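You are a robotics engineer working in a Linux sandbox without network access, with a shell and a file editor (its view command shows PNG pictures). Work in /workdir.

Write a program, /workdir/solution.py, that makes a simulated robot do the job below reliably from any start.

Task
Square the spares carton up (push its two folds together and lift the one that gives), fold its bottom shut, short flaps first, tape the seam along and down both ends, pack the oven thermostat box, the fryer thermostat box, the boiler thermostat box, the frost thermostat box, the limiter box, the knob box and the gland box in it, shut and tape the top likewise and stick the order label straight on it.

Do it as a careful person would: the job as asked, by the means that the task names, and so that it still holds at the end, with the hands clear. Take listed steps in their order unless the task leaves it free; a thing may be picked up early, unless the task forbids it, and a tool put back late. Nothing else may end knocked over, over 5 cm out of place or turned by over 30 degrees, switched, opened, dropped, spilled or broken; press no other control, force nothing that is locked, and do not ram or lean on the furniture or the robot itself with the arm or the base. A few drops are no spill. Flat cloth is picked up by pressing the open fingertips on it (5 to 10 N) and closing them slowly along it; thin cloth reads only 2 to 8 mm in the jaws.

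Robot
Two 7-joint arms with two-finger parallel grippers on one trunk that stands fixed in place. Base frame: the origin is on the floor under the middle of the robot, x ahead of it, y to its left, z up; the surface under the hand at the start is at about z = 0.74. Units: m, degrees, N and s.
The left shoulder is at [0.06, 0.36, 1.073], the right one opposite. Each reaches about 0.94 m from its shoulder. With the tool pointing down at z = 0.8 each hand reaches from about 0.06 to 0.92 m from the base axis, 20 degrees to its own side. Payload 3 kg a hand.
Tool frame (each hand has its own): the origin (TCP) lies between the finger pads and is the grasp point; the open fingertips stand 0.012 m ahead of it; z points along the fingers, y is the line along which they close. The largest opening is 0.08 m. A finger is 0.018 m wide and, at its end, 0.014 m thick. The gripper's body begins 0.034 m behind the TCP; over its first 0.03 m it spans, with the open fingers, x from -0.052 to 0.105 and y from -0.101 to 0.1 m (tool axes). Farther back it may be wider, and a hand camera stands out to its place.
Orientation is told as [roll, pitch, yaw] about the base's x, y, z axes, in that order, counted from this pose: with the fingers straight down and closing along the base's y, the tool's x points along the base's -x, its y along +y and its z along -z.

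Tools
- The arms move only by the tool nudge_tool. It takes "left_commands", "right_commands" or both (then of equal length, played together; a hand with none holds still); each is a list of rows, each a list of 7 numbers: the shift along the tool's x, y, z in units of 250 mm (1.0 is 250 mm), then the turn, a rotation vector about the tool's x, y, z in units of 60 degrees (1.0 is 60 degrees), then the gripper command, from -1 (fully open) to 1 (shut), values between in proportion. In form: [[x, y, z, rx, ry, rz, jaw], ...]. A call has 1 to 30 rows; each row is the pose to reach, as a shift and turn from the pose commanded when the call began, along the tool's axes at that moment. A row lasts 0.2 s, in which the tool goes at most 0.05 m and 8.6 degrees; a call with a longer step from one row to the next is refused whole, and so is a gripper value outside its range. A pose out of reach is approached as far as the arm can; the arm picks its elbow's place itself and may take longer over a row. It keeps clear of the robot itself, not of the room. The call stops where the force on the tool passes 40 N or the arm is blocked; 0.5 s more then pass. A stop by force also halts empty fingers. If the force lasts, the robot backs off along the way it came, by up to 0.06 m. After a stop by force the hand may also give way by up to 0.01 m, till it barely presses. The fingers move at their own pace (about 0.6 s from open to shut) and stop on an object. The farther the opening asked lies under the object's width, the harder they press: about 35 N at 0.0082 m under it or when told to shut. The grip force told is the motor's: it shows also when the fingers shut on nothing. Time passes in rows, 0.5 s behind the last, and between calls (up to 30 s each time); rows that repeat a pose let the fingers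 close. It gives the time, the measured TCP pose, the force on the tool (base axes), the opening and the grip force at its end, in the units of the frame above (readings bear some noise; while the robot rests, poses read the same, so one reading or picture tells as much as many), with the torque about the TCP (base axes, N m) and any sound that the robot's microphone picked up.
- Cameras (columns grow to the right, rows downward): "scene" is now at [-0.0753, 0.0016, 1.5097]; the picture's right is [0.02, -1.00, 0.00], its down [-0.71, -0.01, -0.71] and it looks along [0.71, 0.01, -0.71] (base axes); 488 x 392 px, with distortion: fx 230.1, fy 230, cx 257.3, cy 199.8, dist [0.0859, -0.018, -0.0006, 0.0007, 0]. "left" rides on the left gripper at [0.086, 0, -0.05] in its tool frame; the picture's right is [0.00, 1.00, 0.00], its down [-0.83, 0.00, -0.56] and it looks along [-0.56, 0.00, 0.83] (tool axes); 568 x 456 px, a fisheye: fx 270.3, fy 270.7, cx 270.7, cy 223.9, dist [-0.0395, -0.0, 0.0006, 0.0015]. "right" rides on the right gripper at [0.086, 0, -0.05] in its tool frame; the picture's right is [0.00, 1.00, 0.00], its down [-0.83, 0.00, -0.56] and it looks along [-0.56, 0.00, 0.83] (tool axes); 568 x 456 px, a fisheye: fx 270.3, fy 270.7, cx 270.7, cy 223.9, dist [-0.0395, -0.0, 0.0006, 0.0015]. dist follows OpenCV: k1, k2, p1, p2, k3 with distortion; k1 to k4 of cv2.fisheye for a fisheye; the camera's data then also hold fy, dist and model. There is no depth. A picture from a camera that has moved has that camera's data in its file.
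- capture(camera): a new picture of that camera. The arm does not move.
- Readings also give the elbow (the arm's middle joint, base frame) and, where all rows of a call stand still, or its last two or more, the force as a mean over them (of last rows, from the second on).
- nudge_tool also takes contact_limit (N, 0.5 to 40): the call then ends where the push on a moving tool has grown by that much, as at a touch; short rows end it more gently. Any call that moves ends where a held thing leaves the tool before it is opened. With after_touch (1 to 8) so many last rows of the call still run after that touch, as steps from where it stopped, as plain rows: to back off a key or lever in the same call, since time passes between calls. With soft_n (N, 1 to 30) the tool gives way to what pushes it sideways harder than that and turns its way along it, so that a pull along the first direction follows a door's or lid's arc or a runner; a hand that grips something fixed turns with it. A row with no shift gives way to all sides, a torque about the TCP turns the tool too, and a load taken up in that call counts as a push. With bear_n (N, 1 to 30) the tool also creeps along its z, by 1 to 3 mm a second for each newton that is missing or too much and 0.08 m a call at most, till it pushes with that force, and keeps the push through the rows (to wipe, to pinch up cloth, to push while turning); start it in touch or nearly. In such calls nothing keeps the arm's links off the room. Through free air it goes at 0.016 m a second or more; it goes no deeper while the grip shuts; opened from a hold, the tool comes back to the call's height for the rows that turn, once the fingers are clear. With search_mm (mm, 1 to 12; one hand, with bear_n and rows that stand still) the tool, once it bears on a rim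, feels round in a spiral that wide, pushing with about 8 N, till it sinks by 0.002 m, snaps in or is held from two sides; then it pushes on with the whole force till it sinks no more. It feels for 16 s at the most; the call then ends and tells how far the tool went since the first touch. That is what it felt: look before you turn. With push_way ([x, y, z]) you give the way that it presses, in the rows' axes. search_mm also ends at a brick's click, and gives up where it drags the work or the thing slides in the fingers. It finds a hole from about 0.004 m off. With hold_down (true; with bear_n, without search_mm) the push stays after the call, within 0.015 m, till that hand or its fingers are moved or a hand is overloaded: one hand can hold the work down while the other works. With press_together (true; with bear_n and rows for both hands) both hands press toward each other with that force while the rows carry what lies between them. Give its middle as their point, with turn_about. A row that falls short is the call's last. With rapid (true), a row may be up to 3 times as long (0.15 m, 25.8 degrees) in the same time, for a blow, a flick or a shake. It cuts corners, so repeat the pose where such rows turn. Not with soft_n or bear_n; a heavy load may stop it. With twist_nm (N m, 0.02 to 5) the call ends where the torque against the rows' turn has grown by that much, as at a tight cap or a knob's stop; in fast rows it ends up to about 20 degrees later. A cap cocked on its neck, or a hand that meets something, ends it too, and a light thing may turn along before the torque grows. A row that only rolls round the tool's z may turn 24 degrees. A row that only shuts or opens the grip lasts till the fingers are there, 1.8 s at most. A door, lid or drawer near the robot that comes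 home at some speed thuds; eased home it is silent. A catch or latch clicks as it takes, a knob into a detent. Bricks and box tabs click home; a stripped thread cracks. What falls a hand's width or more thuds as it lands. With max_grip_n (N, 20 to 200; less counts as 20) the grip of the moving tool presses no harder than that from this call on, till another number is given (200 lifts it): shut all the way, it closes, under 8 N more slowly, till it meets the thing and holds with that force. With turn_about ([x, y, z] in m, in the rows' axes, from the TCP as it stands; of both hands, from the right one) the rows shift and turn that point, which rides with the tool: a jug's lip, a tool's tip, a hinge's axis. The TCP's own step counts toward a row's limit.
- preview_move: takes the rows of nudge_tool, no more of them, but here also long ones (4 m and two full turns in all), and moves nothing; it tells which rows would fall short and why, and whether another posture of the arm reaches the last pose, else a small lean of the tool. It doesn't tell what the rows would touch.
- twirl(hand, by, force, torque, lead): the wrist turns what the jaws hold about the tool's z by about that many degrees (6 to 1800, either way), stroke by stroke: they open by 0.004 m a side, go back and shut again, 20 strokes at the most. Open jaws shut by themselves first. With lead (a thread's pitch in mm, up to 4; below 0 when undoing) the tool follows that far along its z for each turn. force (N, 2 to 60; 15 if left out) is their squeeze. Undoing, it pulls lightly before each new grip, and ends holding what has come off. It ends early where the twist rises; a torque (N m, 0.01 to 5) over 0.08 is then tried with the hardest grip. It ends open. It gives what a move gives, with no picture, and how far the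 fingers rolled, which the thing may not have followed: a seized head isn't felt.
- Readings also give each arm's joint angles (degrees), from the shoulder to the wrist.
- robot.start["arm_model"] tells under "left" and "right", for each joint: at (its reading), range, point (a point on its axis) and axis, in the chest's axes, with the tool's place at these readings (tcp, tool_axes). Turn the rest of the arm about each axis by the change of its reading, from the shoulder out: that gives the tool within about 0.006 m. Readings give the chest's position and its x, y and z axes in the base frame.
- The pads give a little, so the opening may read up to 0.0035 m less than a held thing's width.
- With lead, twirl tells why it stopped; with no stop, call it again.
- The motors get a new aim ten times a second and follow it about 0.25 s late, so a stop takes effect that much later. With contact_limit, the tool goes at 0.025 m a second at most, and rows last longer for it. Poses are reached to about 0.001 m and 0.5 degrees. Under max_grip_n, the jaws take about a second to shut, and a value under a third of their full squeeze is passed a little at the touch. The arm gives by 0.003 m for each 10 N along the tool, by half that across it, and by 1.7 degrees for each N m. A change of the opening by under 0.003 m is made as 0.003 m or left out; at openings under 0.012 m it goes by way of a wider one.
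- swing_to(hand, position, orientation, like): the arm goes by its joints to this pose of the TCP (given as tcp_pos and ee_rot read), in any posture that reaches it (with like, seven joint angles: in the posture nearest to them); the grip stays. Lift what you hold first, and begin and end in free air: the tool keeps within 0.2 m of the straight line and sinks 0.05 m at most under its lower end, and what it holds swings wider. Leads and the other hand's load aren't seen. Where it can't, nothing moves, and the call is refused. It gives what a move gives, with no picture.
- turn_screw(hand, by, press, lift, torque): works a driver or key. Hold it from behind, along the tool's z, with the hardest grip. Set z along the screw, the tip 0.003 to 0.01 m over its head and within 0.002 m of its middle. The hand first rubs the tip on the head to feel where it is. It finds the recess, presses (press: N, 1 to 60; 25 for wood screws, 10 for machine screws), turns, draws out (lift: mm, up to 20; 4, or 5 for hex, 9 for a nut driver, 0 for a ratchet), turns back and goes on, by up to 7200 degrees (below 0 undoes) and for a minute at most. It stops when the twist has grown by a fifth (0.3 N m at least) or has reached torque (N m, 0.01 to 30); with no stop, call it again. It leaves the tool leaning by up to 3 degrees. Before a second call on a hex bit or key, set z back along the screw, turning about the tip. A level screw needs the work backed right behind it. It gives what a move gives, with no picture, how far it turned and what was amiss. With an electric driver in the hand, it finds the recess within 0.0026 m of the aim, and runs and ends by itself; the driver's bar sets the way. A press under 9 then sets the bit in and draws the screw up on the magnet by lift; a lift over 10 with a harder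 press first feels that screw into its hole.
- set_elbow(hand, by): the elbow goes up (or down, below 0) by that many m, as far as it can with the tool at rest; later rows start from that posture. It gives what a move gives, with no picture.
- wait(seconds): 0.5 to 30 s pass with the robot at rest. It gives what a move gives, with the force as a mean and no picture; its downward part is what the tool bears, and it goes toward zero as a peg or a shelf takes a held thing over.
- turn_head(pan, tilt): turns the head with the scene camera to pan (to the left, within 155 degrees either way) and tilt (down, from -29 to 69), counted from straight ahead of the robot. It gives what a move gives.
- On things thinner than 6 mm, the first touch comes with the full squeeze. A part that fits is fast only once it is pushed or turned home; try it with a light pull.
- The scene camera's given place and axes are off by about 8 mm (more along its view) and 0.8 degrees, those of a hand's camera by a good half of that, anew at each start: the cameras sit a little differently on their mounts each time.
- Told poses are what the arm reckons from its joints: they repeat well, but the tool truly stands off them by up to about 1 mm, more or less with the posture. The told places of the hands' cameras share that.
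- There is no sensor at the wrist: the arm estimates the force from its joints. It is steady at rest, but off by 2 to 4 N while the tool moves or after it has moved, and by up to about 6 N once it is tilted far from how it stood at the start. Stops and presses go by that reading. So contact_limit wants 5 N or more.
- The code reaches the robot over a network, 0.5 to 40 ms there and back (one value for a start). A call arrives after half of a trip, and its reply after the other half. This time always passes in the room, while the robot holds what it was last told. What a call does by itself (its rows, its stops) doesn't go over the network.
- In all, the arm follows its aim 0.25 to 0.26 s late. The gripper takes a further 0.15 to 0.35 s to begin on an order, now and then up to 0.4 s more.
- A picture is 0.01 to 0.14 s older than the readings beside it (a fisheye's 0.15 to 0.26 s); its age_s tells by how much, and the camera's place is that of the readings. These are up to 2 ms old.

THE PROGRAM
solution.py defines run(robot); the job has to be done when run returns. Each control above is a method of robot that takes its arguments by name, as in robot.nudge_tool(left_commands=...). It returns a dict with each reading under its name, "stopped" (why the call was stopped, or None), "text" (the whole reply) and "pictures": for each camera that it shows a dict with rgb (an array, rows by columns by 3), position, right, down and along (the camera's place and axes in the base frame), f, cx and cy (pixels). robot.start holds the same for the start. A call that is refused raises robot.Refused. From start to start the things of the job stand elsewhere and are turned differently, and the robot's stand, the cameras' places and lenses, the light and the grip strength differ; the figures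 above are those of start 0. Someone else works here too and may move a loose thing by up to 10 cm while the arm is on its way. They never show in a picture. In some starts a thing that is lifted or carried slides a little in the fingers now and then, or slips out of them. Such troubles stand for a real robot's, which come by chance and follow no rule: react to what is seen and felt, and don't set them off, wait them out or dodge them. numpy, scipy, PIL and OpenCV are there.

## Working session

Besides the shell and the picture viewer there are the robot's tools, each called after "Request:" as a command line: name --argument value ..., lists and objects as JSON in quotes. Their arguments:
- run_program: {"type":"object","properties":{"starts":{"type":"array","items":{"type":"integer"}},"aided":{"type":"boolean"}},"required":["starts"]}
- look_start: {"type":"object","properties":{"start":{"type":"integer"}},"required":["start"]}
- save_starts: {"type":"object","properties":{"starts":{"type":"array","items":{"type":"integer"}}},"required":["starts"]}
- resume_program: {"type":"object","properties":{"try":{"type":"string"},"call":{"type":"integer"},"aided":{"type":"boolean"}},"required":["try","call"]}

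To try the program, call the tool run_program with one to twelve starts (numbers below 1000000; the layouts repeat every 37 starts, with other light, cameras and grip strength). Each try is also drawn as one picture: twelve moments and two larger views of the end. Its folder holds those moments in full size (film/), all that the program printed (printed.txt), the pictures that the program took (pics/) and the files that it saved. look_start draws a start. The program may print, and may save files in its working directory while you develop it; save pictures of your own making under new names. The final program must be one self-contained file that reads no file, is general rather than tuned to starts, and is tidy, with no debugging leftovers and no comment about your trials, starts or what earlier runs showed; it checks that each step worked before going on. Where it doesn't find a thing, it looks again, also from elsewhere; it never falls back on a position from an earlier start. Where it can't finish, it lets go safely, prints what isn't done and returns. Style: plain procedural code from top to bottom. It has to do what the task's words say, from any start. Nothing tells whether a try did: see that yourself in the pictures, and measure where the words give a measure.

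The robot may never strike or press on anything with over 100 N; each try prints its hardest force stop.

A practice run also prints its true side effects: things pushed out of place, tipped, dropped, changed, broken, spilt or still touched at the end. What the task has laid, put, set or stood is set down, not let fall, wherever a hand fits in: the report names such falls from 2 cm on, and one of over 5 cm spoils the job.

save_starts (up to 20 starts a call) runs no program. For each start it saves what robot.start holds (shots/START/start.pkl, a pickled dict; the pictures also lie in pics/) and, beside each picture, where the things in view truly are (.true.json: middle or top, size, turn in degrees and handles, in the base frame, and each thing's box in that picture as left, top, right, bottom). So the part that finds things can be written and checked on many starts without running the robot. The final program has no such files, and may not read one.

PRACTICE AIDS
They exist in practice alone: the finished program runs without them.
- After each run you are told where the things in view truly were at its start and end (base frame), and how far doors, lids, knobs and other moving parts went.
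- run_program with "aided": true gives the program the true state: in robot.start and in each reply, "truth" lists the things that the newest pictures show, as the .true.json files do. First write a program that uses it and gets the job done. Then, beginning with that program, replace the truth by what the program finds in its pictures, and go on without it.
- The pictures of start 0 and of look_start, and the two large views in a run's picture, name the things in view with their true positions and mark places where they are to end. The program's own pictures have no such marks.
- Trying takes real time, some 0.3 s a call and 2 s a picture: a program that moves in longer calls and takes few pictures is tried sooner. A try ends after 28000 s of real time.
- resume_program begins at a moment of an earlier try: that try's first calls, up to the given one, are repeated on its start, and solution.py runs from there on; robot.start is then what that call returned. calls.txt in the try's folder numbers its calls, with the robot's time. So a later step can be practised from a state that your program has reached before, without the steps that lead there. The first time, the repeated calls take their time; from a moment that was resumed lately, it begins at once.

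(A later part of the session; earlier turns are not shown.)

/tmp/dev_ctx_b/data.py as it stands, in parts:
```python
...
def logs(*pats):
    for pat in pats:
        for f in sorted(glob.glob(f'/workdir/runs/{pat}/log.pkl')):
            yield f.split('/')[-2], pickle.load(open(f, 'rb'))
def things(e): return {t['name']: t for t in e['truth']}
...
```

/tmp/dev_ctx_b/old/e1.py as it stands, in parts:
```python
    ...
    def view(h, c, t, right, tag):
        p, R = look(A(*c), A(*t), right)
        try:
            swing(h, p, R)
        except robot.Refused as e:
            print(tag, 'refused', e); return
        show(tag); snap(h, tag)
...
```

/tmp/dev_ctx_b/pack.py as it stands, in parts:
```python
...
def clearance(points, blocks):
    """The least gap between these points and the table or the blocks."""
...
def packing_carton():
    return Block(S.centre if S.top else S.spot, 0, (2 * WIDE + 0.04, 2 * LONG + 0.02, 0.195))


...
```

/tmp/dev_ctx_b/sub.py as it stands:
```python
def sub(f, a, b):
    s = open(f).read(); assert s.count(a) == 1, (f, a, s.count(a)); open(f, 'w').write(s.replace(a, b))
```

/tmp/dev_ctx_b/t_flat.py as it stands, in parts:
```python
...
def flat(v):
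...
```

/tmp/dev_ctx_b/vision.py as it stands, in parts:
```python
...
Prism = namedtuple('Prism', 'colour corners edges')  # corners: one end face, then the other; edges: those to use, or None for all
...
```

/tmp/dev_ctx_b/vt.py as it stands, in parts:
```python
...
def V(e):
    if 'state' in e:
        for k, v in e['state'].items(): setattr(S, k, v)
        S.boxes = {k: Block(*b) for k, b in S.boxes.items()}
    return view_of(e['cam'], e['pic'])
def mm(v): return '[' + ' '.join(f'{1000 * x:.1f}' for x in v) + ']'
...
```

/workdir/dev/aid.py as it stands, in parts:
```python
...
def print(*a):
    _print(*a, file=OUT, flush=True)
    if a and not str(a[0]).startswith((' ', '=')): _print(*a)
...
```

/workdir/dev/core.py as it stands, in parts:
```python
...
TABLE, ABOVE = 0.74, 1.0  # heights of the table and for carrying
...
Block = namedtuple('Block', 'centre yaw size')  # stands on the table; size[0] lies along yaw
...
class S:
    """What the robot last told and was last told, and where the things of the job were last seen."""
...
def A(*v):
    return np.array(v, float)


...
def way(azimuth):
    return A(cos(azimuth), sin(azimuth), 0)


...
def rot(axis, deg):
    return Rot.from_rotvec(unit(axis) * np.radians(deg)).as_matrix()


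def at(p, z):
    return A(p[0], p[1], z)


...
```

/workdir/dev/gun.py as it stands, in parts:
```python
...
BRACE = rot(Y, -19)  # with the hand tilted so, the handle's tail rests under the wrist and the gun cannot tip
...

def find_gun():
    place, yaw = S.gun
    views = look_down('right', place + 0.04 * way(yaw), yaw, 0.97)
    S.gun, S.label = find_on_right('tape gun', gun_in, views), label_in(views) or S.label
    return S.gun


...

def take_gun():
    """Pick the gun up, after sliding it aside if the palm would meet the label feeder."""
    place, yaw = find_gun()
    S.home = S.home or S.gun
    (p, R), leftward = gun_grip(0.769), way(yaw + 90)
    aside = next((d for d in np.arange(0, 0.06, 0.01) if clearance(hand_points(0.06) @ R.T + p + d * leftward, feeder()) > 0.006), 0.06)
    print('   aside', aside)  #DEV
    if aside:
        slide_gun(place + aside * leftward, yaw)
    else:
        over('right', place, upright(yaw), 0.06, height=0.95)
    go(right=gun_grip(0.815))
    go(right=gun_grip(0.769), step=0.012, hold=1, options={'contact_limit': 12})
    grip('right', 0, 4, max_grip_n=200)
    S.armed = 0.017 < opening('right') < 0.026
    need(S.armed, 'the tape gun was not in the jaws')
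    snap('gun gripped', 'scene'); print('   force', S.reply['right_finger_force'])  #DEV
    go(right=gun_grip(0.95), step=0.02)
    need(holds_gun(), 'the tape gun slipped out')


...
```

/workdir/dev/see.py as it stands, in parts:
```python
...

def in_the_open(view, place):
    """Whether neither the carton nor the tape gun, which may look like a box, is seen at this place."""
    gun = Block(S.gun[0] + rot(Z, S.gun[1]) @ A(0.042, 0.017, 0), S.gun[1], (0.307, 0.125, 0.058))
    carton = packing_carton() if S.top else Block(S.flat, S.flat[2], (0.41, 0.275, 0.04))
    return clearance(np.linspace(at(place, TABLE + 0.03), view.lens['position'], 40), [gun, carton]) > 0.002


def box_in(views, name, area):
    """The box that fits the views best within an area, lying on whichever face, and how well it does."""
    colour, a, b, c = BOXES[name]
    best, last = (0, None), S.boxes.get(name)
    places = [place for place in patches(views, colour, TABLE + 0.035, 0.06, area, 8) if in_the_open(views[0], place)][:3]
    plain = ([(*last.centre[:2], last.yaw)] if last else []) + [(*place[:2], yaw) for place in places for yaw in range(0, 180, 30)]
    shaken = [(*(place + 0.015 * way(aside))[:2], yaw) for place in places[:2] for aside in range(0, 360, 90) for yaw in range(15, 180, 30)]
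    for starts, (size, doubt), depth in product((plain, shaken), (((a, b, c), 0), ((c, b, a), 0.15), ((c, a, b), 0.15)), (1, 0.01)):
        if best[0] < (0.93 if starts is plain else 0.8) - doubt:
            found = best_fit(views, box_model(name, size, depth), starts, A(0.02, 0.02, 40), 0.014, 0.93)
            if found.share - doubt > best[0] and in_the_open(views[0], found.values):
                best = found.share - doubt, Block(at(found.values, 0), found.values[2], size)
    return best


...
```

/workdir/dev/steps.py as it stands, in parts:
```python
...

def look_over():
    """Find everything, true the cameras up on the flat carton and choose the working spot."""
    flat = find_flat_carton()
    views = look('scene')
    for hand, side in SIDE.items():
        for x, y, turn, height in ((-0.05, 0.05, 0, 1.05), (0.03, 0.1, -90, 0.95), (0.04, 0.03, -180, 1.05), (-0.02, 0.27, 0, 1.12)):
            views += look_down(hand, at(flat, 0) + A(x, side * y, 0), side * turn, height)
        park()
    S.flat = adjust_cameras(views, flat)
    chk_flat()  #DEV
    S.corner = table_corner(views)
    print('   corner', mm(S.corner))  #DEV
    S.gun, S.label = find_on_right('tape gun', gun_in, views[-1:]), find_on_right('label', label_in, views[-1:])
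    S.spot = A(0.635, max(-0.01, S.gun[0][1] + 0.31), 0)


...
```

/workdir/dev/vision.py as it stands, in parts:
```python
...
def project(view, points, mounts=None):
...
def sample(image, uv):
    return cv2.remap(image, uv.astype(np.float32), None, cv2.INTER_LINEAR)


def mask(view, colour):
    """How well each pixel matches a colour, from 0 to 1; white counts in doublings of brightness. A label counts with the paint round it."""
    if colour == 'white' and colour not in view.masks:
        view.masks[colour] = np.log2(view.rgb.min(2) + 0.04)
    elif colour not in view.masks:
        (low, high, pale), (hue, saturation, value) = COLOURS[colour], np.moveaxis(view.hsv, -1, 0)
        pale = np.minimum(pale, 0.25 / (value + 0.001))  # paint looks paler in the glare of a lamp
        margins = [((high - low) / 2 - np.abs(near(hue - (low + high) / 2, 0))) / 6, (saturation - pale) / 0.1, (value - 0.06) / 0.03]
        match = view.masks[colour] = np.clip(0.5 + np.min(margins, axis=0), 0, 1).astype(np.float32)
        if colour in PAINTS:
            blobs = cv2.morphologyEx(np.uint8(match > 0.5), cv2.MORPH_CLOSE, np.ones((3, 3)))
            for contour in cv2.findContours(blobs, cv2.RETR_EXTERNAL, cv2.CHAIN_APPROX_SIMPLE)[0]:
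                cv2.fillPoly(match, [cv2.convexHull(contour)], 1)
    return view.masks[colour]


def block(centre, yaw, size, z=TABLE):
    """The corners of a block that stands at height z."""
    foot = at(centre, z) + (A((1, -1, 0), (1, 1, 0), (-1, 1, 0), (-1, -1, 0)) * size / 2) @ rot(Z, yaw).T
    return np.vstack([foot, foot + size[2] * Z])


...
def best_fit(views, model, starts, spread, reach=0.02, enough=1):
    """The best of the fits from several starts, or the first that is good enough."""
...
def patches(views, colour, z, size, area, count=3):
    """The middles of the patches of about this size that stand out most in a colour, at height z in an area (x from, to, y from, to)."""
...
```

View /workdir/view/a.png

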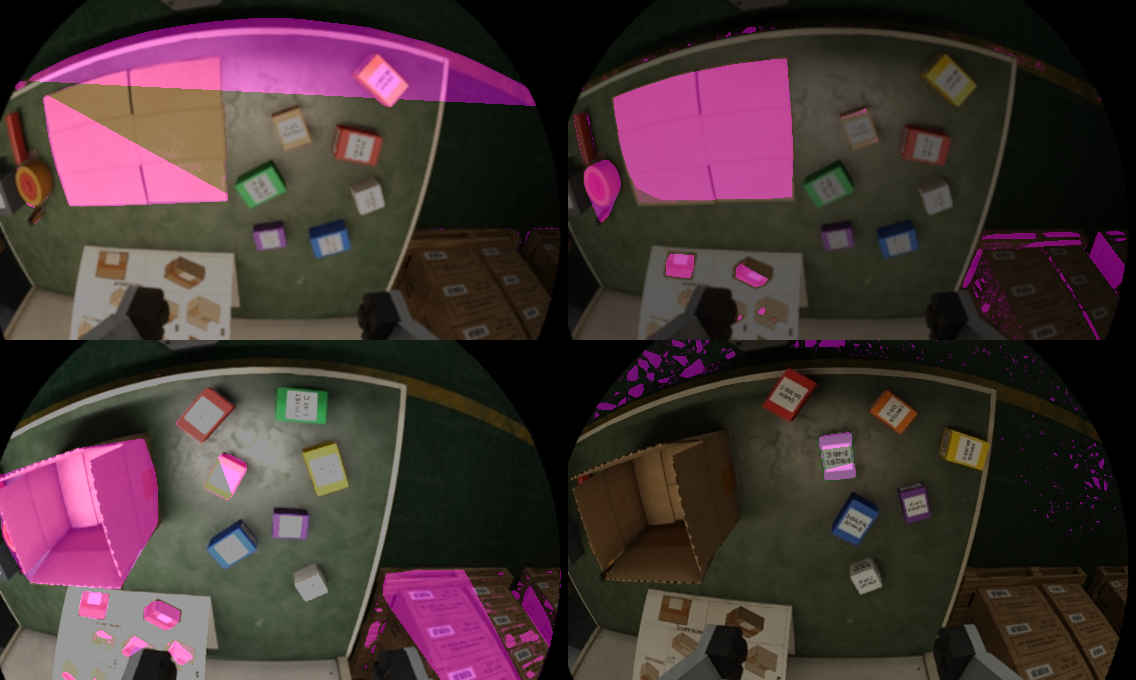

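```bash
cd /workdir/dev; PYTHONPATH=. python3 - <<'E'
from sub import sub
sub('vision.py', "np.minimum(pale, 0.25 / (value + 0.001))", "np.minimum(pale, 0.26 * np.percentile(value, 99) / (value + 0.001))")
sub('vision.py', """            for contour in cv2.findContours(blobs, cv2.RETR_EXTERNAL, cv2.CHAIN_APPROX_SIMPLE)[0]:
                cv2.fillPoly(match, [cv2.convexHull(contour)], 1)
""", """            for hull in map(cv2.convexHull, cv2.findContours(blobs, cv2.RETR_LIST, cv2.CHAIN_APPROX_SIMPLE)[0]):
                if cv2.arcLength(hull, True) < 0.4 * view.lens['f'] / (view.lens['position'][2] - TABLE - 0.04):
                    cv2.fillPoly(match, [hull], 1)
""")
E
export OMP_NUM_THREADS=1 OPENBLAS_NUM_THREADS=1; for g in 1 1.3 0.6; do python3 t_b3.py $g '098*' '107*' '109*'; done; cat t_gun.py
```

```text
start15 f52:lim 0.90/393
start57 f53:gla 0.80/12
f 321 share [0.819 0.889 1.   ] err [2.104 4.192 7.324] time 0.07
p 200 share [0.8   0.829 1.   ] err [1.176 2.489 3.853] time 0.09
start27 f50:lim 0.70/398
start54 f11:lim 0.71/126
f 321 share [0.81  0.885 1.   ] err [2.095 4.129 7.171] time 0.07
p 200 share [0.8   0.838 1.   ] err [1.183 2.489 3.831] time 0.09
start15 f52:lim 0.90/393
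f 321 share [0.82  0.889 1.   ] err [2.1   4.172 7.034] time 0.07
p 200 share [0.776 0.814 1.   ] err [1.206 2.64  3.855] time 0.12
exec(open('vt.py').read()); ims = []
for run, L in logs('086_*', '076_start0', '076_start8'):
    g, m, yaw = calib(L); out = []
    for e in [L[9], L[4]] + [e for e in L if e['tag'] == 'gun hover'][:1]:
        v = V(e); T = things(e)
        if 'red tape gun' not in T: continue
        t = T['red tape gun']; gp = at(A(*t['centre']) + rot(Z, t['yaw']) @ A(-0.042, -0.017, 0), 0)
        f = fit([v], lambda x: lying_gun(x, x[3:]), np.r_[gp[:2], t['yaw'], np.zeros(5)], np.r_[0.02, 0.02, 10, 0.003, 0.003, 1e-5, 0.003, 1e-5], 0.01)
        out.append(f"G{mm(f.values[:2] - gp[:2])} {f.values[2] - t['yaw']:.1f} {mm(f.values[[3, 4, 6]])} {f.share:.2f}")
        if len(ims) < 6: ims.append(draw(v, lying_gun(f.values, f.values[3:]), 3))
        if 'order label' in T and e['tag'] != 'flat':
            t = T['order label']; pl = patches([v], 'white', 0.815, 0.09, (0.45, 0.9, -0.68, -0.2), 2)
            f = best_fit([v], label_at(0.815), [(*p[:2], a) for p in pl for a in range(-60, 61, 30)], A(0.02, 0.02, 30), 0.02)
            out.append(f"L{mm(f.values[:2] - t['centre'][:2])} {near(f.values[2] - t['yaw'] - 90, 0, 180):.1f} {f.share:.2f}")
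    print(run, ' '.join(out))
sheet(ims, 6, 380)
```

```bash
cd /workdir/dev; PYTHONPATH=. python3 - <<'E'
from sub import sub
s=open('see.py').read(); a=s.index('def in_the_open'); b=s.index('def box_in')
s=s[:a]+'''def in_the_open(view, place):
    """Whether what is seen at this place stands out on the dark table, and is no part of the carton or of the tape gun."""
    gun = Block(S.gun[0] + rot(Z, S.gun[1]) @ A(0.042, 0.017, 0), S.gun[1], (0.307, 0.125, 0.058))
    carton, p = packing_carton() if S.top else Block(S.flat, S.flat[2], (0.41, 0.275, 0.04)), at(place, TABLE + 0.03)
    rings = p + A(0.018, 0.06)[:, None, None] * np.array([way(angle) for angle in range(0, 360, 30)])
    inner, outer = np.median(sample(view.hsv[..., 2], project(view, rings)), axis=1)
    return inner > outer and clearance(np.linspace(p, view.lens['position'], 40), [gun, carton]) > 0.002


'''+s[b:]
open('see.py','w').write(s)
E
export OMP_NUM_THREADS=1 OPENBLAS_NUM_THREADS=1; for g in 1 1.3 0.6; do python3 t_b3.py $g '09[258]*' '107*' '109*'; done
cat > t_g3.py <<'E'
exec(open('vt.py').read())
R=[]
for run, L in logs('098*','107*','109*'):
    for i,e in enumerate(L):
        t=things(e).get('red tape gun')
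        if e['tag'] in('find_gun','take_gun') or (e['tag']=='look_over' and i==9):
            if not t or t['tilt']>5: continue
            v=V(e); hubs = patches([v], 'red', 0.794, 0.08, (0.44, 0.97, -0.62, 0))
            starts = [(*(hub - 0.082 * way(yaw + 19))[:2], yaw) for hub in hubs for yaw in (0, 12, -12, 24, -24, 36, -36, 48, -48)]
            f = best_fit([v], lying_gun, starts, A(0.02, 0.02, 15), 0.015, 0.95); d=np.linalg.norm(f.values[:2] - (A(*t['centre']) + rot(Z, t['yaw']) @ A(-0.042, -0.017, 0))[:2]) if f.share>0 else 1
            R.append((f.share,d))
            if f.share<0.9 or d>0.006: print(run,i,round(f.share,2),round(d*1000))
        if e['tag']=='tape' and e['cam']=='left':
            v=V(e); p,Rr=e['pose']['right']
            h=lambda x: [Prism('red', p + block(A(0.053 + x[0], x[1]), 0, A(0.113, 0.021, 0.025), -0.013) @ BRACE @ Rr.T, None)]
            f=best_fit([v], h, [(s, 0) for s in (0, -0.03, -0.06)], A(0.02, 0.005), enough=0.7)
            if f.share<0.62: print(run,i,'slide',round(f.share,2),mm(f.values))
print(len(R),np.percentile(R,[1,10,50,90,99],axis=0).T)
E
python3 t_g3.py
```

```text
start14 p52:fry 0.70/1
start6 f51:gla 0.00/1000
start57 f53:gla 0.80/12
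f 391 share [0.817 0.889 1.   ] err [2.109 4.106 7.065] time 0.06
p 238 share [0.797 0.819 1.   ] err [1.163 2.482 3.69 ] time 0.1
start14 p52:fry 0.70/1
start6 f51:gla 0.00/1000
start27 f50:lim 0.70/398
start54 f11:lim 0.71/126
f 391 share [0.8   0.886 1.   ] err [2.104 4.067 7.105] time 0.07
p 238 share [0.797 0.828 1.   ] err [1.195 2.474 3.654] time 0.11
start14 p52:fry 0.70/1
start6 f51:gla 0.00/1000
f 391 share [0.81  0.889 1.   ] err [2.101 4.099 6.717] time 0.06
p 238 share [0.748 0.81  1.   ] err [1.215 2.56  3.684] time 0.13
098_start11 9 1.0 10
098_start12 9 0.95 9
098_start13 9 0.94 6
098_start13 32 slide 0.56 [1.2 1.2]
098_start15 9 1.0 6
098_start16 9 0.96 11
098_start24 44 slide 0.6 [1.0 -0.1]
098_start35 9 0.97 7
098_start6 9 0.96 11
107_start24 52 slide 0.52 [1.7 -1.1]
107_start24 112 slide 0.56 [0.9 -1.3]
109_start54 9 0.86 2
109_start56 9 1.0 7
109_start57 9 0.96 9
92 [[0.906 0.957 0.984 1.    1.   ]
 [0.001 0.001 0.003 0.006 0.011]]
```

```bash
cd /workdir/dev; ls; wc -l core.py aid.py vision.py see.py job.py pack.py gun.py label.py steps.py main.py; cat m.py; ls /workdir/runs | tail -15
```

```text
aid.py
c1.py
cam.py
core.py
corners.pkl
cs.py
cs2.py
cs3.py
data.py
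gl.py
gun.py
job.py
label.py
lg.sh
lv.py
m.py
main.py
mk.sh
mont.py
offl.py
old
p2.py
p3.py
pack.py
pr.sh
see.py
sm.sh
steps.py
sub.py
t1.py
t2.py
t_b2.py
t_b3.py
t_box.py
t_col.py
t_fl.py
t_flat.py
t_g3.py
t_gun.py
t_j.py
t_r.py
t_rg.py
t_st.py
t_t.py
tf.py
tp.py
tq.py
vision.py
vt.py
x.py
  271 core.py
  104 aid.py
  174 vision.py
  210 see.py
  247 job.py
  232 pack.py
  186 gun.py
   91 label.py
  158 steps.py
    7 main.py
 1680 total
#!/usr/bin/env python3
# m.py [RUN FROM [UNTIL [PATIENCE]]] : dev build, resuming at a stage of an earlier run ('-' = from the start)
import sys, pickle, glob
a = sys.argv[1:] + [None] * 4; FROM, UNTIL, PAT = int(a[1] or 0), int(a[2] or 9), int(a[3] or 4); CALL, STATE = 0, None
if a[0] and a[0] != '-':
    CALL, STATE = pickle.load(open(sorted(glob.glob(f'/workdir/runs/{a[0]}*/stages.pkl'), key=len)[0], 'rb'))[FROM]; print('call', CALL)
src = ''.join(open('/workdir/dev/' + f + '.py').read() for f in 'core aid vision see job pack gun label steps main'.split())
open('/workdir/solution.py', 'w').write(src + f'FROM, UNTIL, PATIENCE, CALL, STATE = {FROM}, {UNTIL}, {PAT}, {CALL}, {STATE!r}\n')
compile(src, 'solution', 'exec')
107_start24
107_start27
107_start31
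107_start9
108_start9
109_start37
109_start40
109_start45
109_start47
109_start54
109_start55
109_start56
109_start57
109_start58
109_start59
```

```bash
cd /workdir/dev; cat core.py steps.py main.py aid.py
```

```text
from collections import namedtuple
from contextlib import suppress
from itertools import islice, product
from types import SimpleNamespace

import cv2
import numpy as np
from scipy.ndimage import correlate1d
from scipy.optimize import least_squares
from scipy.spatial.transform import Rotation as Rot

X, Y, Z = np.eye(3)
DOWN = np.diag([-1.0, 1.0, -1.0])  # tool axes with the fingers down, closing along y
SIDE = {'left': 1, 'right': -1}
TABLE, ABOVE = 0.74, 1.0  # heights of the table and for carrying

LONG, WIDE, CARD, FLAP = 0.120, 0.085, 0.004, 0.085  # the carton: half its inside length and width, thickness, length of a flap
BOTTOM_UP, TOP_UP = 0.929, 0.845  # height of its shut upper face, either way up
HUB = np.array([0.0775, 0.0263, 0])  # the middle of the tape gun's roll, from the place of its grip
LABEL_Z = 0.815  # height of the label on its feeder
BOXES = {'oven thermostat': ('red', 0.052, 0.074, 0.040), 'fryer thermostat': ('yellow', 0.052, 0.074, 0.040),
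         'boiler thermostat': ('blue', 0.052, 0.074, 0.040), 'frost thermostat': ('green', 0.052, 0.074, 0.040),
         'limiter': ('orange', 0.046, 0.060, 0.036), 'knob': ('white', 0.048, 0.050, 0.042), 'gland': ('purple', 0.046, 0.060, 0.030)}
Block = namedtuple('Block', 'centre yaw size')  # stands on the table; size[0] lies along yaw


class Trouble(Exception):
    """A step did not work."""


class S:
    """What the robot last told and was last told, and where the things of the job were last seen."""
    robot = reply = None
    aim, jaw, mounts, heard = {}, {}, {}, ''
    corner = flat = spot = centre = yaw = top = gun = home = label = None
    boxes, piles, armed = {}, [], False


# ---------------------------------------------------------------- geometry

def A(*v):
    return np.array(v, float)


def unit(v):
    return np.asarray(v, float) / np.linalg.norm(v)


def sin(deg):
    return np.sin(np.radians(deg))


def cos(deg):
    return np.cos(np.radians(deg))


def way(azimuth):
    return A(cos(azimuth), sin(azimuth), 0)


def azimuth(v):
    return np.degrees(np.arctan2(v[1], v[0]))


def near(angle, ref, period=360):
    """The equivalent of angle that lies nearest to ref."""
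    return ref + (angle - ref + period / 2) % period - period / 2


def rot(axis, deg):
    return Rot.from_rotvec(unit(axis) * np.radians(deg)).as_matrix()


def at(p, z):
    return A(p[0], p[1], z)


def upright(yaw):
    """Tool axes with the fingers straight down; the camera looks toward this azimuth."""
    return rot(Z, yaw) @ DOWN


def leaning(inward, lean):
    """Tool axes with the fingers lean degrees from straight down toward inward, camera on top."""
    z, x = inward * sin(lean) - Z * cos(lean), inward * cos(lean) + Z * sin(lean)
    return np.column_stack([x, np.cross(z, x), z])


def touching(point, R, across=0.009, along=0.0):
    """The pose that puts an edge or corner of the fingertips on point."""
    return point - R @ A(across, along, 0.012), R


def split(hand, R):
    """Tilt (a rotation vector) and twist (degrees, within the wrist's range) of a hand."""
    axis = np.cross(-Z, R[:, 2])
    size = np.linalg.norm(axis)
    tilt = axis / size * np.arctan2(size, -R[2, 2]) if size > 1e-9 else np.zeros(3)
    twist = azimuth((Rot.from_rotvec(-tilt).as_matrix() @ R @ DOWN)[:, 0])
    return tilt, near(twist, -SIDE[hand] * (55 if R[2, 2] < -0.52 else 20))


# ---------------------------------------------------------------- arms

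def pose(hand):
    turn = Rot.from_euler('xyz', S.reply[hand + '_ee_rot'], degrees=True).as_matrix()
    return A(*S.reply[hand + '_tcp_pos']), turn @ DOWN


def lag(hand):
    """How far the tool is held back from where it was sent."""
    return S.aim[hand][0] - pose(hand)[0]


def opening(hand):
    return S.reply[hand + '_opening']


def begin(robot):
    S.robot, S.reply = robot, robot.start
    for hand in SIDE:
        S.aim[hand], S.jaw[hand] = pose(hand), opening(hand)
    S.mounts, S.boxes, S.piles, S.top, S.home, S.armed = {}, {}, [0] * 4, None, None, False


def play(paths, jaws=None, **options):
    """Run a list of poses (and an opening, or a list of them) per hand."""
    count = len(next(iter(paths.values())))
    widths = {hand: np.broadcast_to((jaws or {}).get(hand, S.jaw[hand]), count) for hand in paths}
    wide = any(Rot.from_matrix(S.aim[hand][1].T @ R).magnitude() > 2.6 for hand in paths for _, R in paths[hand])
    size = 20 if wide else 30
    for first in range(0, count, size):
        part, rows = slice(first, first + size), {}
        for hand, path in paths.items():
            p0, R0 = S.aim[hand]
            rows[hand + '_commands'] = [
                [*(R0.T @ (p - p0) / 0.25).tolist(), *(Rot.from_matrix(R0.T @ R).as_rotvec(degrees=True) / 60).tolist(),
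                 float(np.clip(1 - width / 0.04, -1, 1))] for (p, R), width in zip(path[part], widths[hand][part])]
            S.jaw[hand] = widths[hand][part][-1]
        S.reply = S.robot.nudge_tool(**rows, **options)
        lines = S.reply['text'].split('\n')
        S.heard += ''.join(line for line in lines if line.startswith('heard'))
        halt = S.reply['stopped'] or ('a pose is out of reach' if 'hand out of reach' in S.reply['text'] else None)
        for hand, path in paths.items():
            S.aim[hand] = pose(hand) if halt else path[part][-1]
        need(not halt, halt)


def go(step=0.04, turn=8, jaws=None, hold=0, options=None, **targets):
    """Move one or both hands through a pose or a list of poses, by step m and turn degrees a row."""
    targets = {hand: t if isinstance(t, list) else [t] for hand, t in targets.items()}
    paths = {hand: [S.aim[hand]] for hand in targets}
    for leg in zip(*targets.values()):
        legs, rows = {}, 1
        for hand, (p1, R1) in zip(targets, leg):
            p0, R0 = paths[hand][-1]
            (t0, w0), (t1, w1) = split(hand, R0), split(hand, R1)
            legs[hand] = np.r_[p0, t0, w0], np.r_[p1, t1, w1]
            rows = max(rows, np.linalg.norm(p1 - p0) / step, (np.degrees(np.linalg.norm(t1 - t0)) + abs(w1 - w0)) / turn)
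        for hand, (a, b) in legs.items():
            for v in np.linspace(a, b, int(np.ceil(rows - 1e-6)) + 1)[1:]:
                paths[hand].append((v[:3], Rot.from_rotvec(v[3:6]).as_matrix() @ upright(v[6])))
    play({hand: path[1:] + path[-1:] * hold for hand, path in paths.items()}, jaws, **(options or {}))


def both(poses, jaw=None, **how):
    """Move both hands through poses(hand)."""
    go(left=poses('left'), right=poses('right'), jaws=None if jaw is None else dict.fromkeys(SIDE, jaw), **how)


def shifted(hand, by):
    return S.aim[hand][0] + by, S.aim[hand][1]


def shift(hand, by, **how):
    go(**{hand: shifted(hand, by)}, **how)


def grip(hand, width, rows=3, **options):
    play({hand: [S.aim[hand]] * rows}, {hand: width}, **options)


def need(fact, otherwise):
    if not fact:
        raise Trouble(otherwise)


def reach(hand, joints):
    """The tool's pose at these joint angles."""
    model = S.robot.start['arm_model'][hand]
    turns = Rot.from_rotvec(np.radians(joints - A(*model['at']))[:, None] * np.array(model['axis'])).as_matrix()
    R, p = np.eye(3), np.zeros(3)
    for turn, point in zip(turns, np.array(model['point'])):
        R, p = R @ turn, p + R @ (point - turn @ point)
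    return R @ model['tcp'] + p + S.robot.start['chest position'], R @ np.array(model['tool_axes']).T


def posture(hand, p, R, swivel=0):
    """Joint angles for a pose with the elbow up and clear of the joints' ends, or None."""
    low, high = np.array(S.robot.start['arm_model'][hand]['range']).T
    side, (tilt, twist) = SIDE[hand], split(hand, R)
    bearing = -side * azimuth(p - A(0.06, side * 0.36, 0))
    guess = A(bearing, 25, 0, 110, -side * np.degrees(tilt[0]), 55, bearing + side * twist)

    def error(q):
        p1, R1 = reach(hand, q)
        cramped = np.maximum(0, 20 - np.minimum(q - low, high - q))
        return np.r_[1000 * (p - p1), 300 * Rot.from_matrix(R @ R1.T).as_rotvec(), 0.01 * (q[2] - swivel), 0.03 * cramped]

    found = least_squares(error, np.clip(guess, low + 4, high - 4), bounds=(low + 3, high - 3), max_nfev=40)
    return found.x if np.linalg.norm(found.fun[:6]) < 1 else None


def settle(hand, swivel=0):
    """Bring the arm back to its usual posture and onto its aim if it has wandered, or swing the elbow out by swivel degrees."""
    (p, R), now = S.aim[hand], A(*S.reply[hand + '_joint angles'])
    joints = posture(hand, p, R, swivel)
    wandered = joints is not None and np.abs(joints - now).max() > (10 if swivel else 35)
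    if wandered or (S.jaw[hand] > 0 and np.linalg.norm(lag(hand)) > 0.0015):
        print('   settle', hand, wandered and (np.round(now), np.round(joints)), mm(lag(hand)))  #DEV
        try:
            S.reply = S.robot.swing_to(hand=hand, position=p.tolist(), like=(joints if wandered else now).tolist(),
                                       orientation=Rot.from_matrix(R @ DOWN).as_euler('xyz', degrees=True).tolist())
        except S.robot.Refused:
            S.reply = S.robot.set_elbow(hand=hand, by=0.3)
            print('   refused', qq(), mm(lag(hand)))  #DEV
        S.aim[hand] = pose(hand) if S.reply['stopped'] else (p, R)


def elbows_up(*hands):
    """Leaning a hand swings its elbow out until forearm and hand line up; this brings it back with the tool at rest."""
    for hand in hands or SIDE:
        if abs(S.reply[hand + '_joint angles'][2]) > 25:
            S.reply = S.robot.set_elbow(hand=hand, by=0.3)
            print('   elbow', hand, S.reply['stopped'], qq(), mm(lag(hand)))  #DEV


def over(hand, p, R, width=None, swivel=0, height=ABOVE):
    """Rise, cross over to above p or as near as the arm reaches, and turn the hand on the way."""
    here, turned = S.aim[hand]
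    shoulder = A(0.06, 0.36 * SIDE[hand], 0)

    def drawn_in(q):
        arm = at(q, 0) - shoulder
        return at(shoulder + arm * min(1, 0.74 / np.linalg.norm(arm)), height)

    go(**{hand: [(at(here, max(here[2], 0.88)), turned), (drawn_in(here), turned), (drawn_in(p), R)]}, jaws={hand: width} if width else None)
    settle(hand, swivel)


def park():
    both(lambda hand: [(at(S.aim[hand][0], 1.1), S.aim[hand][1]), (A(0.42, 0.48 * SIDE[hand], 1.1), DOWN)], jaw=0.08)
    for hand in SIDE:
        settle(hand)


def inward(hand, line=Y):
    """The direction along line that leads from this hand's side to the middle."""
    return -SIDE[hand] * line * np.sign(line[1])


def stand_back(aside=0.0):
    """Both hands rise and go to the sides of the working spot, looking at it."""
    def path(hand):
        p, R = S.aim[hand]
        rest, high = at(S.spot + aside, 1.0) - 0.33 * inward(hand), max(p[2], 1.0)
        return [(at(p, high), R), (at(rest, high), leaning(inward(hand), 78)), (rest, leaning(inward(hand), 78))]

    both(path, jaw=0.08, hold=1)
    for hand in SIDE:
        settle(hand)


# ---------------------------------------------------------------- the job, step by step

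def find_flat_carton():
    park()
    flat = flat_carton_in(look('scene'))
    for hand in SIDE:
        if flat is None:
            flat = flat_carton_in(look_down(hand, A(0.6, 0.08 * SIDE[hand], 0)))
            park()
    need(flat is not None, 'the flat carton is not to be seen')
    return flat


def look_over():
    """Find everything, true the cameras up on the flat carton and choose the working spot."""
    flat = find_flat_carton()
    views = look('scene')
    for hand, side in SIDE.items():
        for x, y, turn, height in ((-0.05, 0.05, 0, 1.05), (0.03, 0.1, -90, 0.95), (0.04, 0.03, -180, 1.05), (-0.02, 0.27, 0, 1.12)):
            views += look_down(hand, at(flat, 0) + A(x, side * y, 0), side * turn, height)
        park()
    S.flat = adjust_cameras(views, flat)
    chk_flat()  #DEV
    S.corner = table_corner(views)
    print('   corner', mm(S.corner))  #DEV
    S.gun, S.label = find_on_right('tape gun', gun_in, views[-1:]), find_on_right('label', label_in, views[-1:])
    S.spot = A(0.635, max(-0.01, S.gun[0][1] + 0.31), 0)


def square_carton():
    if S.top is None:
        seen = find_flat_carton()
        if np.linalg.norm(seen[:2] - S.flat[:2]) > 0.004 or abs(seen[2] - S.flat[2]) > 1.5:
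            S.flat = fit(look_down('left', at(seen, 0) - 0.05 * X, 0, 1.05), flat_carton, seen, A(0.02, 0.02, 5)).values
            chk_flat()  #DEV
        find_boxes(list(BOXES))
        clear_away()
        park()
        shove_gun_off()
        square_up()
        S.centre, S.yaw, S.top = S.spot, 90, BOTTOM_UP
    _, seen = find_carton(skew=15)
    need(abs(seen[3]) < 25 and abs(near(S.yaw, 90, 180) - 90) < 20, 'the carton is not square')


def fold_flaps():
    """Short flaps first; each long flap is then creased over them, and keeps them down."""
    if S.top == BOTTOM_UP and not short_flaps_down(find_carton(skew=15)[0]):
        crease_shorts()
    for _ in range(6):
        views, seen = bring_to(90)
        down = short_flaps_down(views)
        angles = [long_flap_angle(views, seen, far) for far in (False, True)]
        chk_flaps(angles)  #DEV
        if min(angles) > 30 and down:
            return
        need(down or max(angles) < 25, 'a short flap is not under the long ones')
        crease_long(angles[0] > 30, 70 if down else 40 if S.top == BOTTOM_UP else 0)
    raise Trouble('the flaps do not stay folded')


def tape_seam():
    """A strip that broke or does not cover the seam is taped over."""
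    if S.home:
        attempt(put_gun_back)
    for again in (False, True):
        bring_to(0)
        attempt(take_gun)
        whole = tape()
        attempt(put_gun_back)
        tails()  #DEV
        if (whole or again) and seam_is_taped(find_carton()[0]):
            return
    raise Trouble('the seam is not covered')


def turn_over():
    if S.top == BOTTOM_UP:
        bring_to(0)
        flip()
    bring_to(0)
    splay()
    views, seen = bring_to(90)
    print('   splayed', [round(long_flap_angle(views, seen, far)) for far in (False, True)])  #DEV
    need(all(long_flap_angle(views, seen, far) < 10 for far in (False, True)), 'a long flap hangs over the opening')


def pack_boxes():
    """The four thermostats go on the floor in two rows, the small boxes on top of them."""
    bring_to(90)
    find_boxes(list(S.boxes))
    for name in [name for name in BOXES if name in S.boxes]:
        pack(name)


def put_label_on():
    label = label_on_carton()
    if not label:
        bring_to(0)
        take_label()
        attempt(lay_label)
        let_label_go()
        label = label_on_carton()
    need(label, 'the label is not on the carton')
    press_label(*label)
    label = label_on_carton()
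    park()
    need(label, 'the label did not stay on the carton')
    print(f'The label lies {abs(near(label[1] - S.yaw, 0, 180)):.1f} degrees off the seam.')


def withdraw():
    """Set down what the hands hold, except for the tape gun, and take them away from whatever they touch."""
    S.armed = holds_gun()
    for hand in SIDE:
        with suppress(Trouble):
            if S.jaw[hand] == 0 and opening(hand) > 0.01 and not (hand == 'right' and S.armed):
                lower(hand, S.aim[hand][0][2] - TABLE)
                grip(hand, 0.08, max_grip_n=200)
            shift(hand, -0.03 * S.aim[hand][1][:, 2], step=0.01)
            go(**{hand: (at(S.aim[hand][0], max(S.aim[hand][0][2], ABOVE)), S.aim[hand][1])}, step=0.02)
        with suppress(S.robot.Refused):
            settle(hand)


def attempt(step, tries=3):
    """Run a step; when it fails, withdraw and begin it again."""
    for left in reversed(range(tries)):
        try:
            return step()
        except (Trouble, S.robot.Refused) as trouble:
            print(f'{step.__name__}: {trouble}')
            dev_trouble(trouble)  #DEV
            withdraw()
            need(left, str(trouble))


STEPS = (('find the things', look_over), ('square the carton up', square_carton), ('fold the bottom shut', fold_flaps),
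         ('tape the bottom', tape_seam), ('turn the carton over', turn_over), ('pack the boxes', pack_boxes),
         ('fold the top shut', fold_flaps), ('tape the top', tape_seam), ('stick the label on', put_label_on))


def run(robot):
    begin(robot)
    for index, (_, step) in enumerate(STEPS):
        if not dev_stage(index): continue  #DEV
        try:
            attempt(step)
        except Trouble:
            if S.home:
                with suppress(Trouble):
                    attempt(put_gun_back)
            print('Not done: ' + '; '.join(what for what, _ in STEPS[index:]) + '.')
            return
    if UNTIL > 8: finale()  #DEV
    print('The carton is packed, taped and labelled.')


_run = run
def run(robot):
    try: _run(Count(robot, CALL))
    except SystemExit: pass
    finally: dump()


import pickle, traceback
OUT = open('log.txt', 'w')
_print = print
def print(*a):
    _print(*a, file=OUT, flush=True)
    if a and not str(a[0]).startswith((' ', '=')): _print(*a)
LOG, TRUE, TAG, QUIET, LOUD = [], {}, [""], True, ("end", "taped", "flipped", "done", "turned")
def aided(): return 'truth' in S.robot.start
def record(camera, reply):
    import sys
    t = reply.get('truth') or []
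    if isinstance(t, dict): t = t.get('things', t)
    if getattr(S, 'stamp', None) != round(S.reply['clock'], 1): TRUE.clear(); S.stamp = round(S.reply['clock'], 1)
    TRUE.update({x['name']: x for x in t}); f = sys._getframe(2)
    while f.f_code.co_name in ('look', 'look_down', '<listcomp>'): f = f.f_back
    LOG.append({'cam': camera, 'tag': TAG[0] or f.f_code.co_name, 'pic': reply['pictures'][camera], 'truth': t, 'pose': {h: pose(h) for h in SIDE}, 'open': {h: opening(h) for h in SIDE}, 'state': state(), 'call': S.robot.n}); TAG[0] = ''
def picture(camera, tag): TAG[0] = tag; record(camera, S.robot.capture(camera=camera))
def dump(): pickle.dump(LOG, open('log.pkl', 'wb'))
def mm(v): return '[' + ' '.join(f'{1000 * x:.0f}' for x in v) + ']'
def qq(): return 'qL' + str(np.round(S.reply['left_joint angles']).astype(int)).replace('  ', ' ') + ' qR' + str(np.round(S.reply['right_joint angles']).astype(int)).replace('  ', ' ')
def angles():
    a = {''.join(w[0] for w in n[14:].split()): t['now'] for n, t in TRUE.items() if n.startswith('spares carton') and 'now' in t}
    a['th'] = a.get('lw') or a.get('rw') or 180 - a.get('bw', 180)
    return a
def st(tag, which=''):
    if QUIET and tag not in LOUD: return
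    TRUE.clear(); picture('scene', tag)
    g = lambda v: '[' + ' '.join(f'{x:.0f}' for x in v) + ']'
    a = angles(); c = TRUE.get('spares carton inside', {}); f = TRUE.get('spares carton', {})
    print('  ', tag, 'F', g(S.reply['left_ft_force']), g(S.reply['right_ft_force']), 'lag', mm(lag('left')), mm(lag('right')), f"th={a['th']:.0f}",
          ' '.join(f'{k}={a[k]:.0f}' for k in ([n + which + 'f' for n in 'lrfb'] if which else []) if k in a), mm(c.get('top', f.get('centre', []))), c.get('yaw', f.get('yaw')))
def true_carton():
    th = angles()['th'] or 90
    if 'spares carton inside' in TRUE:
        c = TRUE['spares carton inside']; up = 1 if c['top'][2] > 0.85 else -1; u = way(c['yaw']); n = up * np.cross(Z, u)
        return at(A(*c['top']) - 0.085 * n + 0.085 * (cos(th) * u + sin(th) * n), 0), c['yaw'], th
    c = TRUE['spares carton']; up = 1 if c['centre'][2] > 0.84 else -1; u = way(c['yaw']); n = up * np.cross(Z, u)
    return at(A(*c['centre']) + 0.002 * n + 0.085 * (cos(th) * u + sin(th) * n), 0), c['yaw'], th
def chk_carton(f):
    out = f'   carton {mm(S.centre[:2] - S.spot[:2])} {near(S.yaw, 45, 180):.1f} sk{f.values[3]:.0f} {f.share:.2f}'
    if 'spares carton inside' in TRUE or 'spares carton' in TRUE:
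        c, yaw, th = true_carton(); out += f' err {mm(S.centre[:2] - c[:2])} {near(S.yaw - yaw, 0, 180):.1f}'
    print(out)
def chk_flat():
    c = TRUE.get('spares carton inside'); out = f'   flat {mm(S.flat[:2])} {S.flat[2]:.1f}'
    if c: u = way(c['yaw']); out += f" err {mm(S.flat[:2] - (A(*c['top']) + 0.045 * np.cross(Z, u) + 0.085 * u)[:2])} {S.flat[2] - c['yaw']:.1f}"
    print(out)
def chk_flaps(an):
    a = angles(); print('   flaps', np.round(an), {k: round(v) for k, v in a.items() if k[1:] == 'bt'[S.top < 0.9] + 'f'})
def chk_box(name, share, b, tol):
    t = TRUE.get(name + ' box')
    if b is None: print('   BOX', name, 'none'); return
    d, a = (b.centre[:2] - t['centre'][:2], near(b.yaw - t['yaw'], 0, 90 if name == 'knob' else 180)) if t else (np.zeros(2), 0)
    if share < 0.7 or np.abs(d).max() > tol or abs(a) > 3 or b.size != BOXES[name][1:]: print('   BOX', name, f'{share:.2f}', mm(b.centre[:2]), 'err', mm(d), f'{a:.0f}', b.size != BOXES[name][1:], t and t['tilt'], len(LOG) - 1)
def chk_gun(f):
    t = TRUE.get('red tape gun'); print('   gun', mm(f.values[:2]), f'{f.values[2]:.1f} {f.share:.2f}', t and ('err ' + mm(f.values[:2] - (A(*t['centre']) + rot(Z, t['yaw']) @ A(-0.042, -0.017, 0))[:2]) + f" {f.values[2] - t['yaw']:.1f}"))
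def chk_label(f):
    t = TRUE.get('order label'); print('   label', mm(f.values[:2]), f'{f.values[2]:.1f} {f.share:.2f}', t and ('err ' + mm(f.values[:2] - t['centre'][:2]) + f" {near(f.values[2] - t['yaw'] - 90, 0, 180):.1f}"))
def snap(tag, cam):
    if not aided(): return
    TRUE.clear(); picture(cam, tag); gun_truth(tag)
def gun_truth(tag):
    t = TRUE.get('red tape gun'); p, R = pose('right')
    if t and tag.startswith('gun'): print('  ', tag, mm(BRACE @ R.T @ (t['centre'] - p)), t['yaw'], t['tilt'], opening('right'))
def show_boxes():
    if len(S.boxes) in (0, 3):
        TRUE.clear(); picture('left', 'inside')
        print('  ', ' '.join(f"{k[:3]}{mm(t['centre'] - S.centre)}{near(t['yaw'], 90, 180):.0f}/{t['tilt']}" for k, t in TRUE.items() if k.endswith(' box') and np.linalg.norm(at(t['centre'], 0) - S.centre) < 0.14))
def lb(tag):
    pass
def finale():
    TRUE.clear(); picture('scene', 'final')
    over('left', at(S.centre + A(0.2, 0.1, 0), 0), upright(-30), height=1.0); picture('left', 'final'); park()
    if aided():
        c, yaw, th = true_carton(); t = TRUE.get('order label') or next((x for e in LOG[::-1] for x in e['truth'] if x['name'] == 'order label'))
        print('   FINAL label', mm(rot(Z, -near(yaw, 0, 180)) @ (t['centre'] - c)), near(t['yaw'] - 90 - yaw, 0, 180), t['tilt'], 'troubles', getattr(S, 'troubles', 0), 't', round(S.reply['clock']), 'calls', S.robot.n)
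class Count:
    def __init__(s, robot, n): s.r, s.n = robot, n
    def __getattr__(s, k):
        v = getattr(s.r, k)
        if k in ('start', 'Refused'): return v
        def f(**a):
            out = v(**a); s.n += 1; return out
        return f
KEYS = ('mounts', 'corner', 'flat', 'spot', 'centre', 'yaw', 'top', 'gun', 'label', 'boxes', 'piles', 'home', 'armed')
def state():
    import copy
    d = {k: copy.deepcopy(getattr(S, k)) for k in KEYS}; d['boxes'] = {k: tuple(b) for k, b in d['boxes'].items()}; return d
STAGES = {}
def dev_stage(index):
    if index == FROM and STATE:
        for k, v in pickle.loads(STATE).items(): setattr(S, k, v)
        S.boxes = {k: Block(*b) for k, b in S.boxes.items()}
    if FROM <= index <= UNTIL:
        print('==', index, STEPS[index][0], 'call', S.robot.n, 't', round(S.reply['clock'])); STAGES[index] = S.robot.n, pickle.dumps(state()); pickle.dump(STAGES, open('stages.pkl', 'wb'))
    return FROM <= index < UNTIL
def dev_trouble(e):
    print('   TROUBLE call', S.robot.n, 't', round(S.reply['clock']), [f'{f.name}:{f.lineno}' for f in traceback.extract_tb(e.__traceback__)][1:-2], qq()); picture('scene', 'trouble')
    S.troubles = getattr(S, 'troubles', 0) + 1
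    if S.troubles > PATIENCE: raise SystemExit
def tails():
    stand_back(0.17 * X); picture('left', 'far'); stand_back(-0.2 * X); picture('left', 'near')
```

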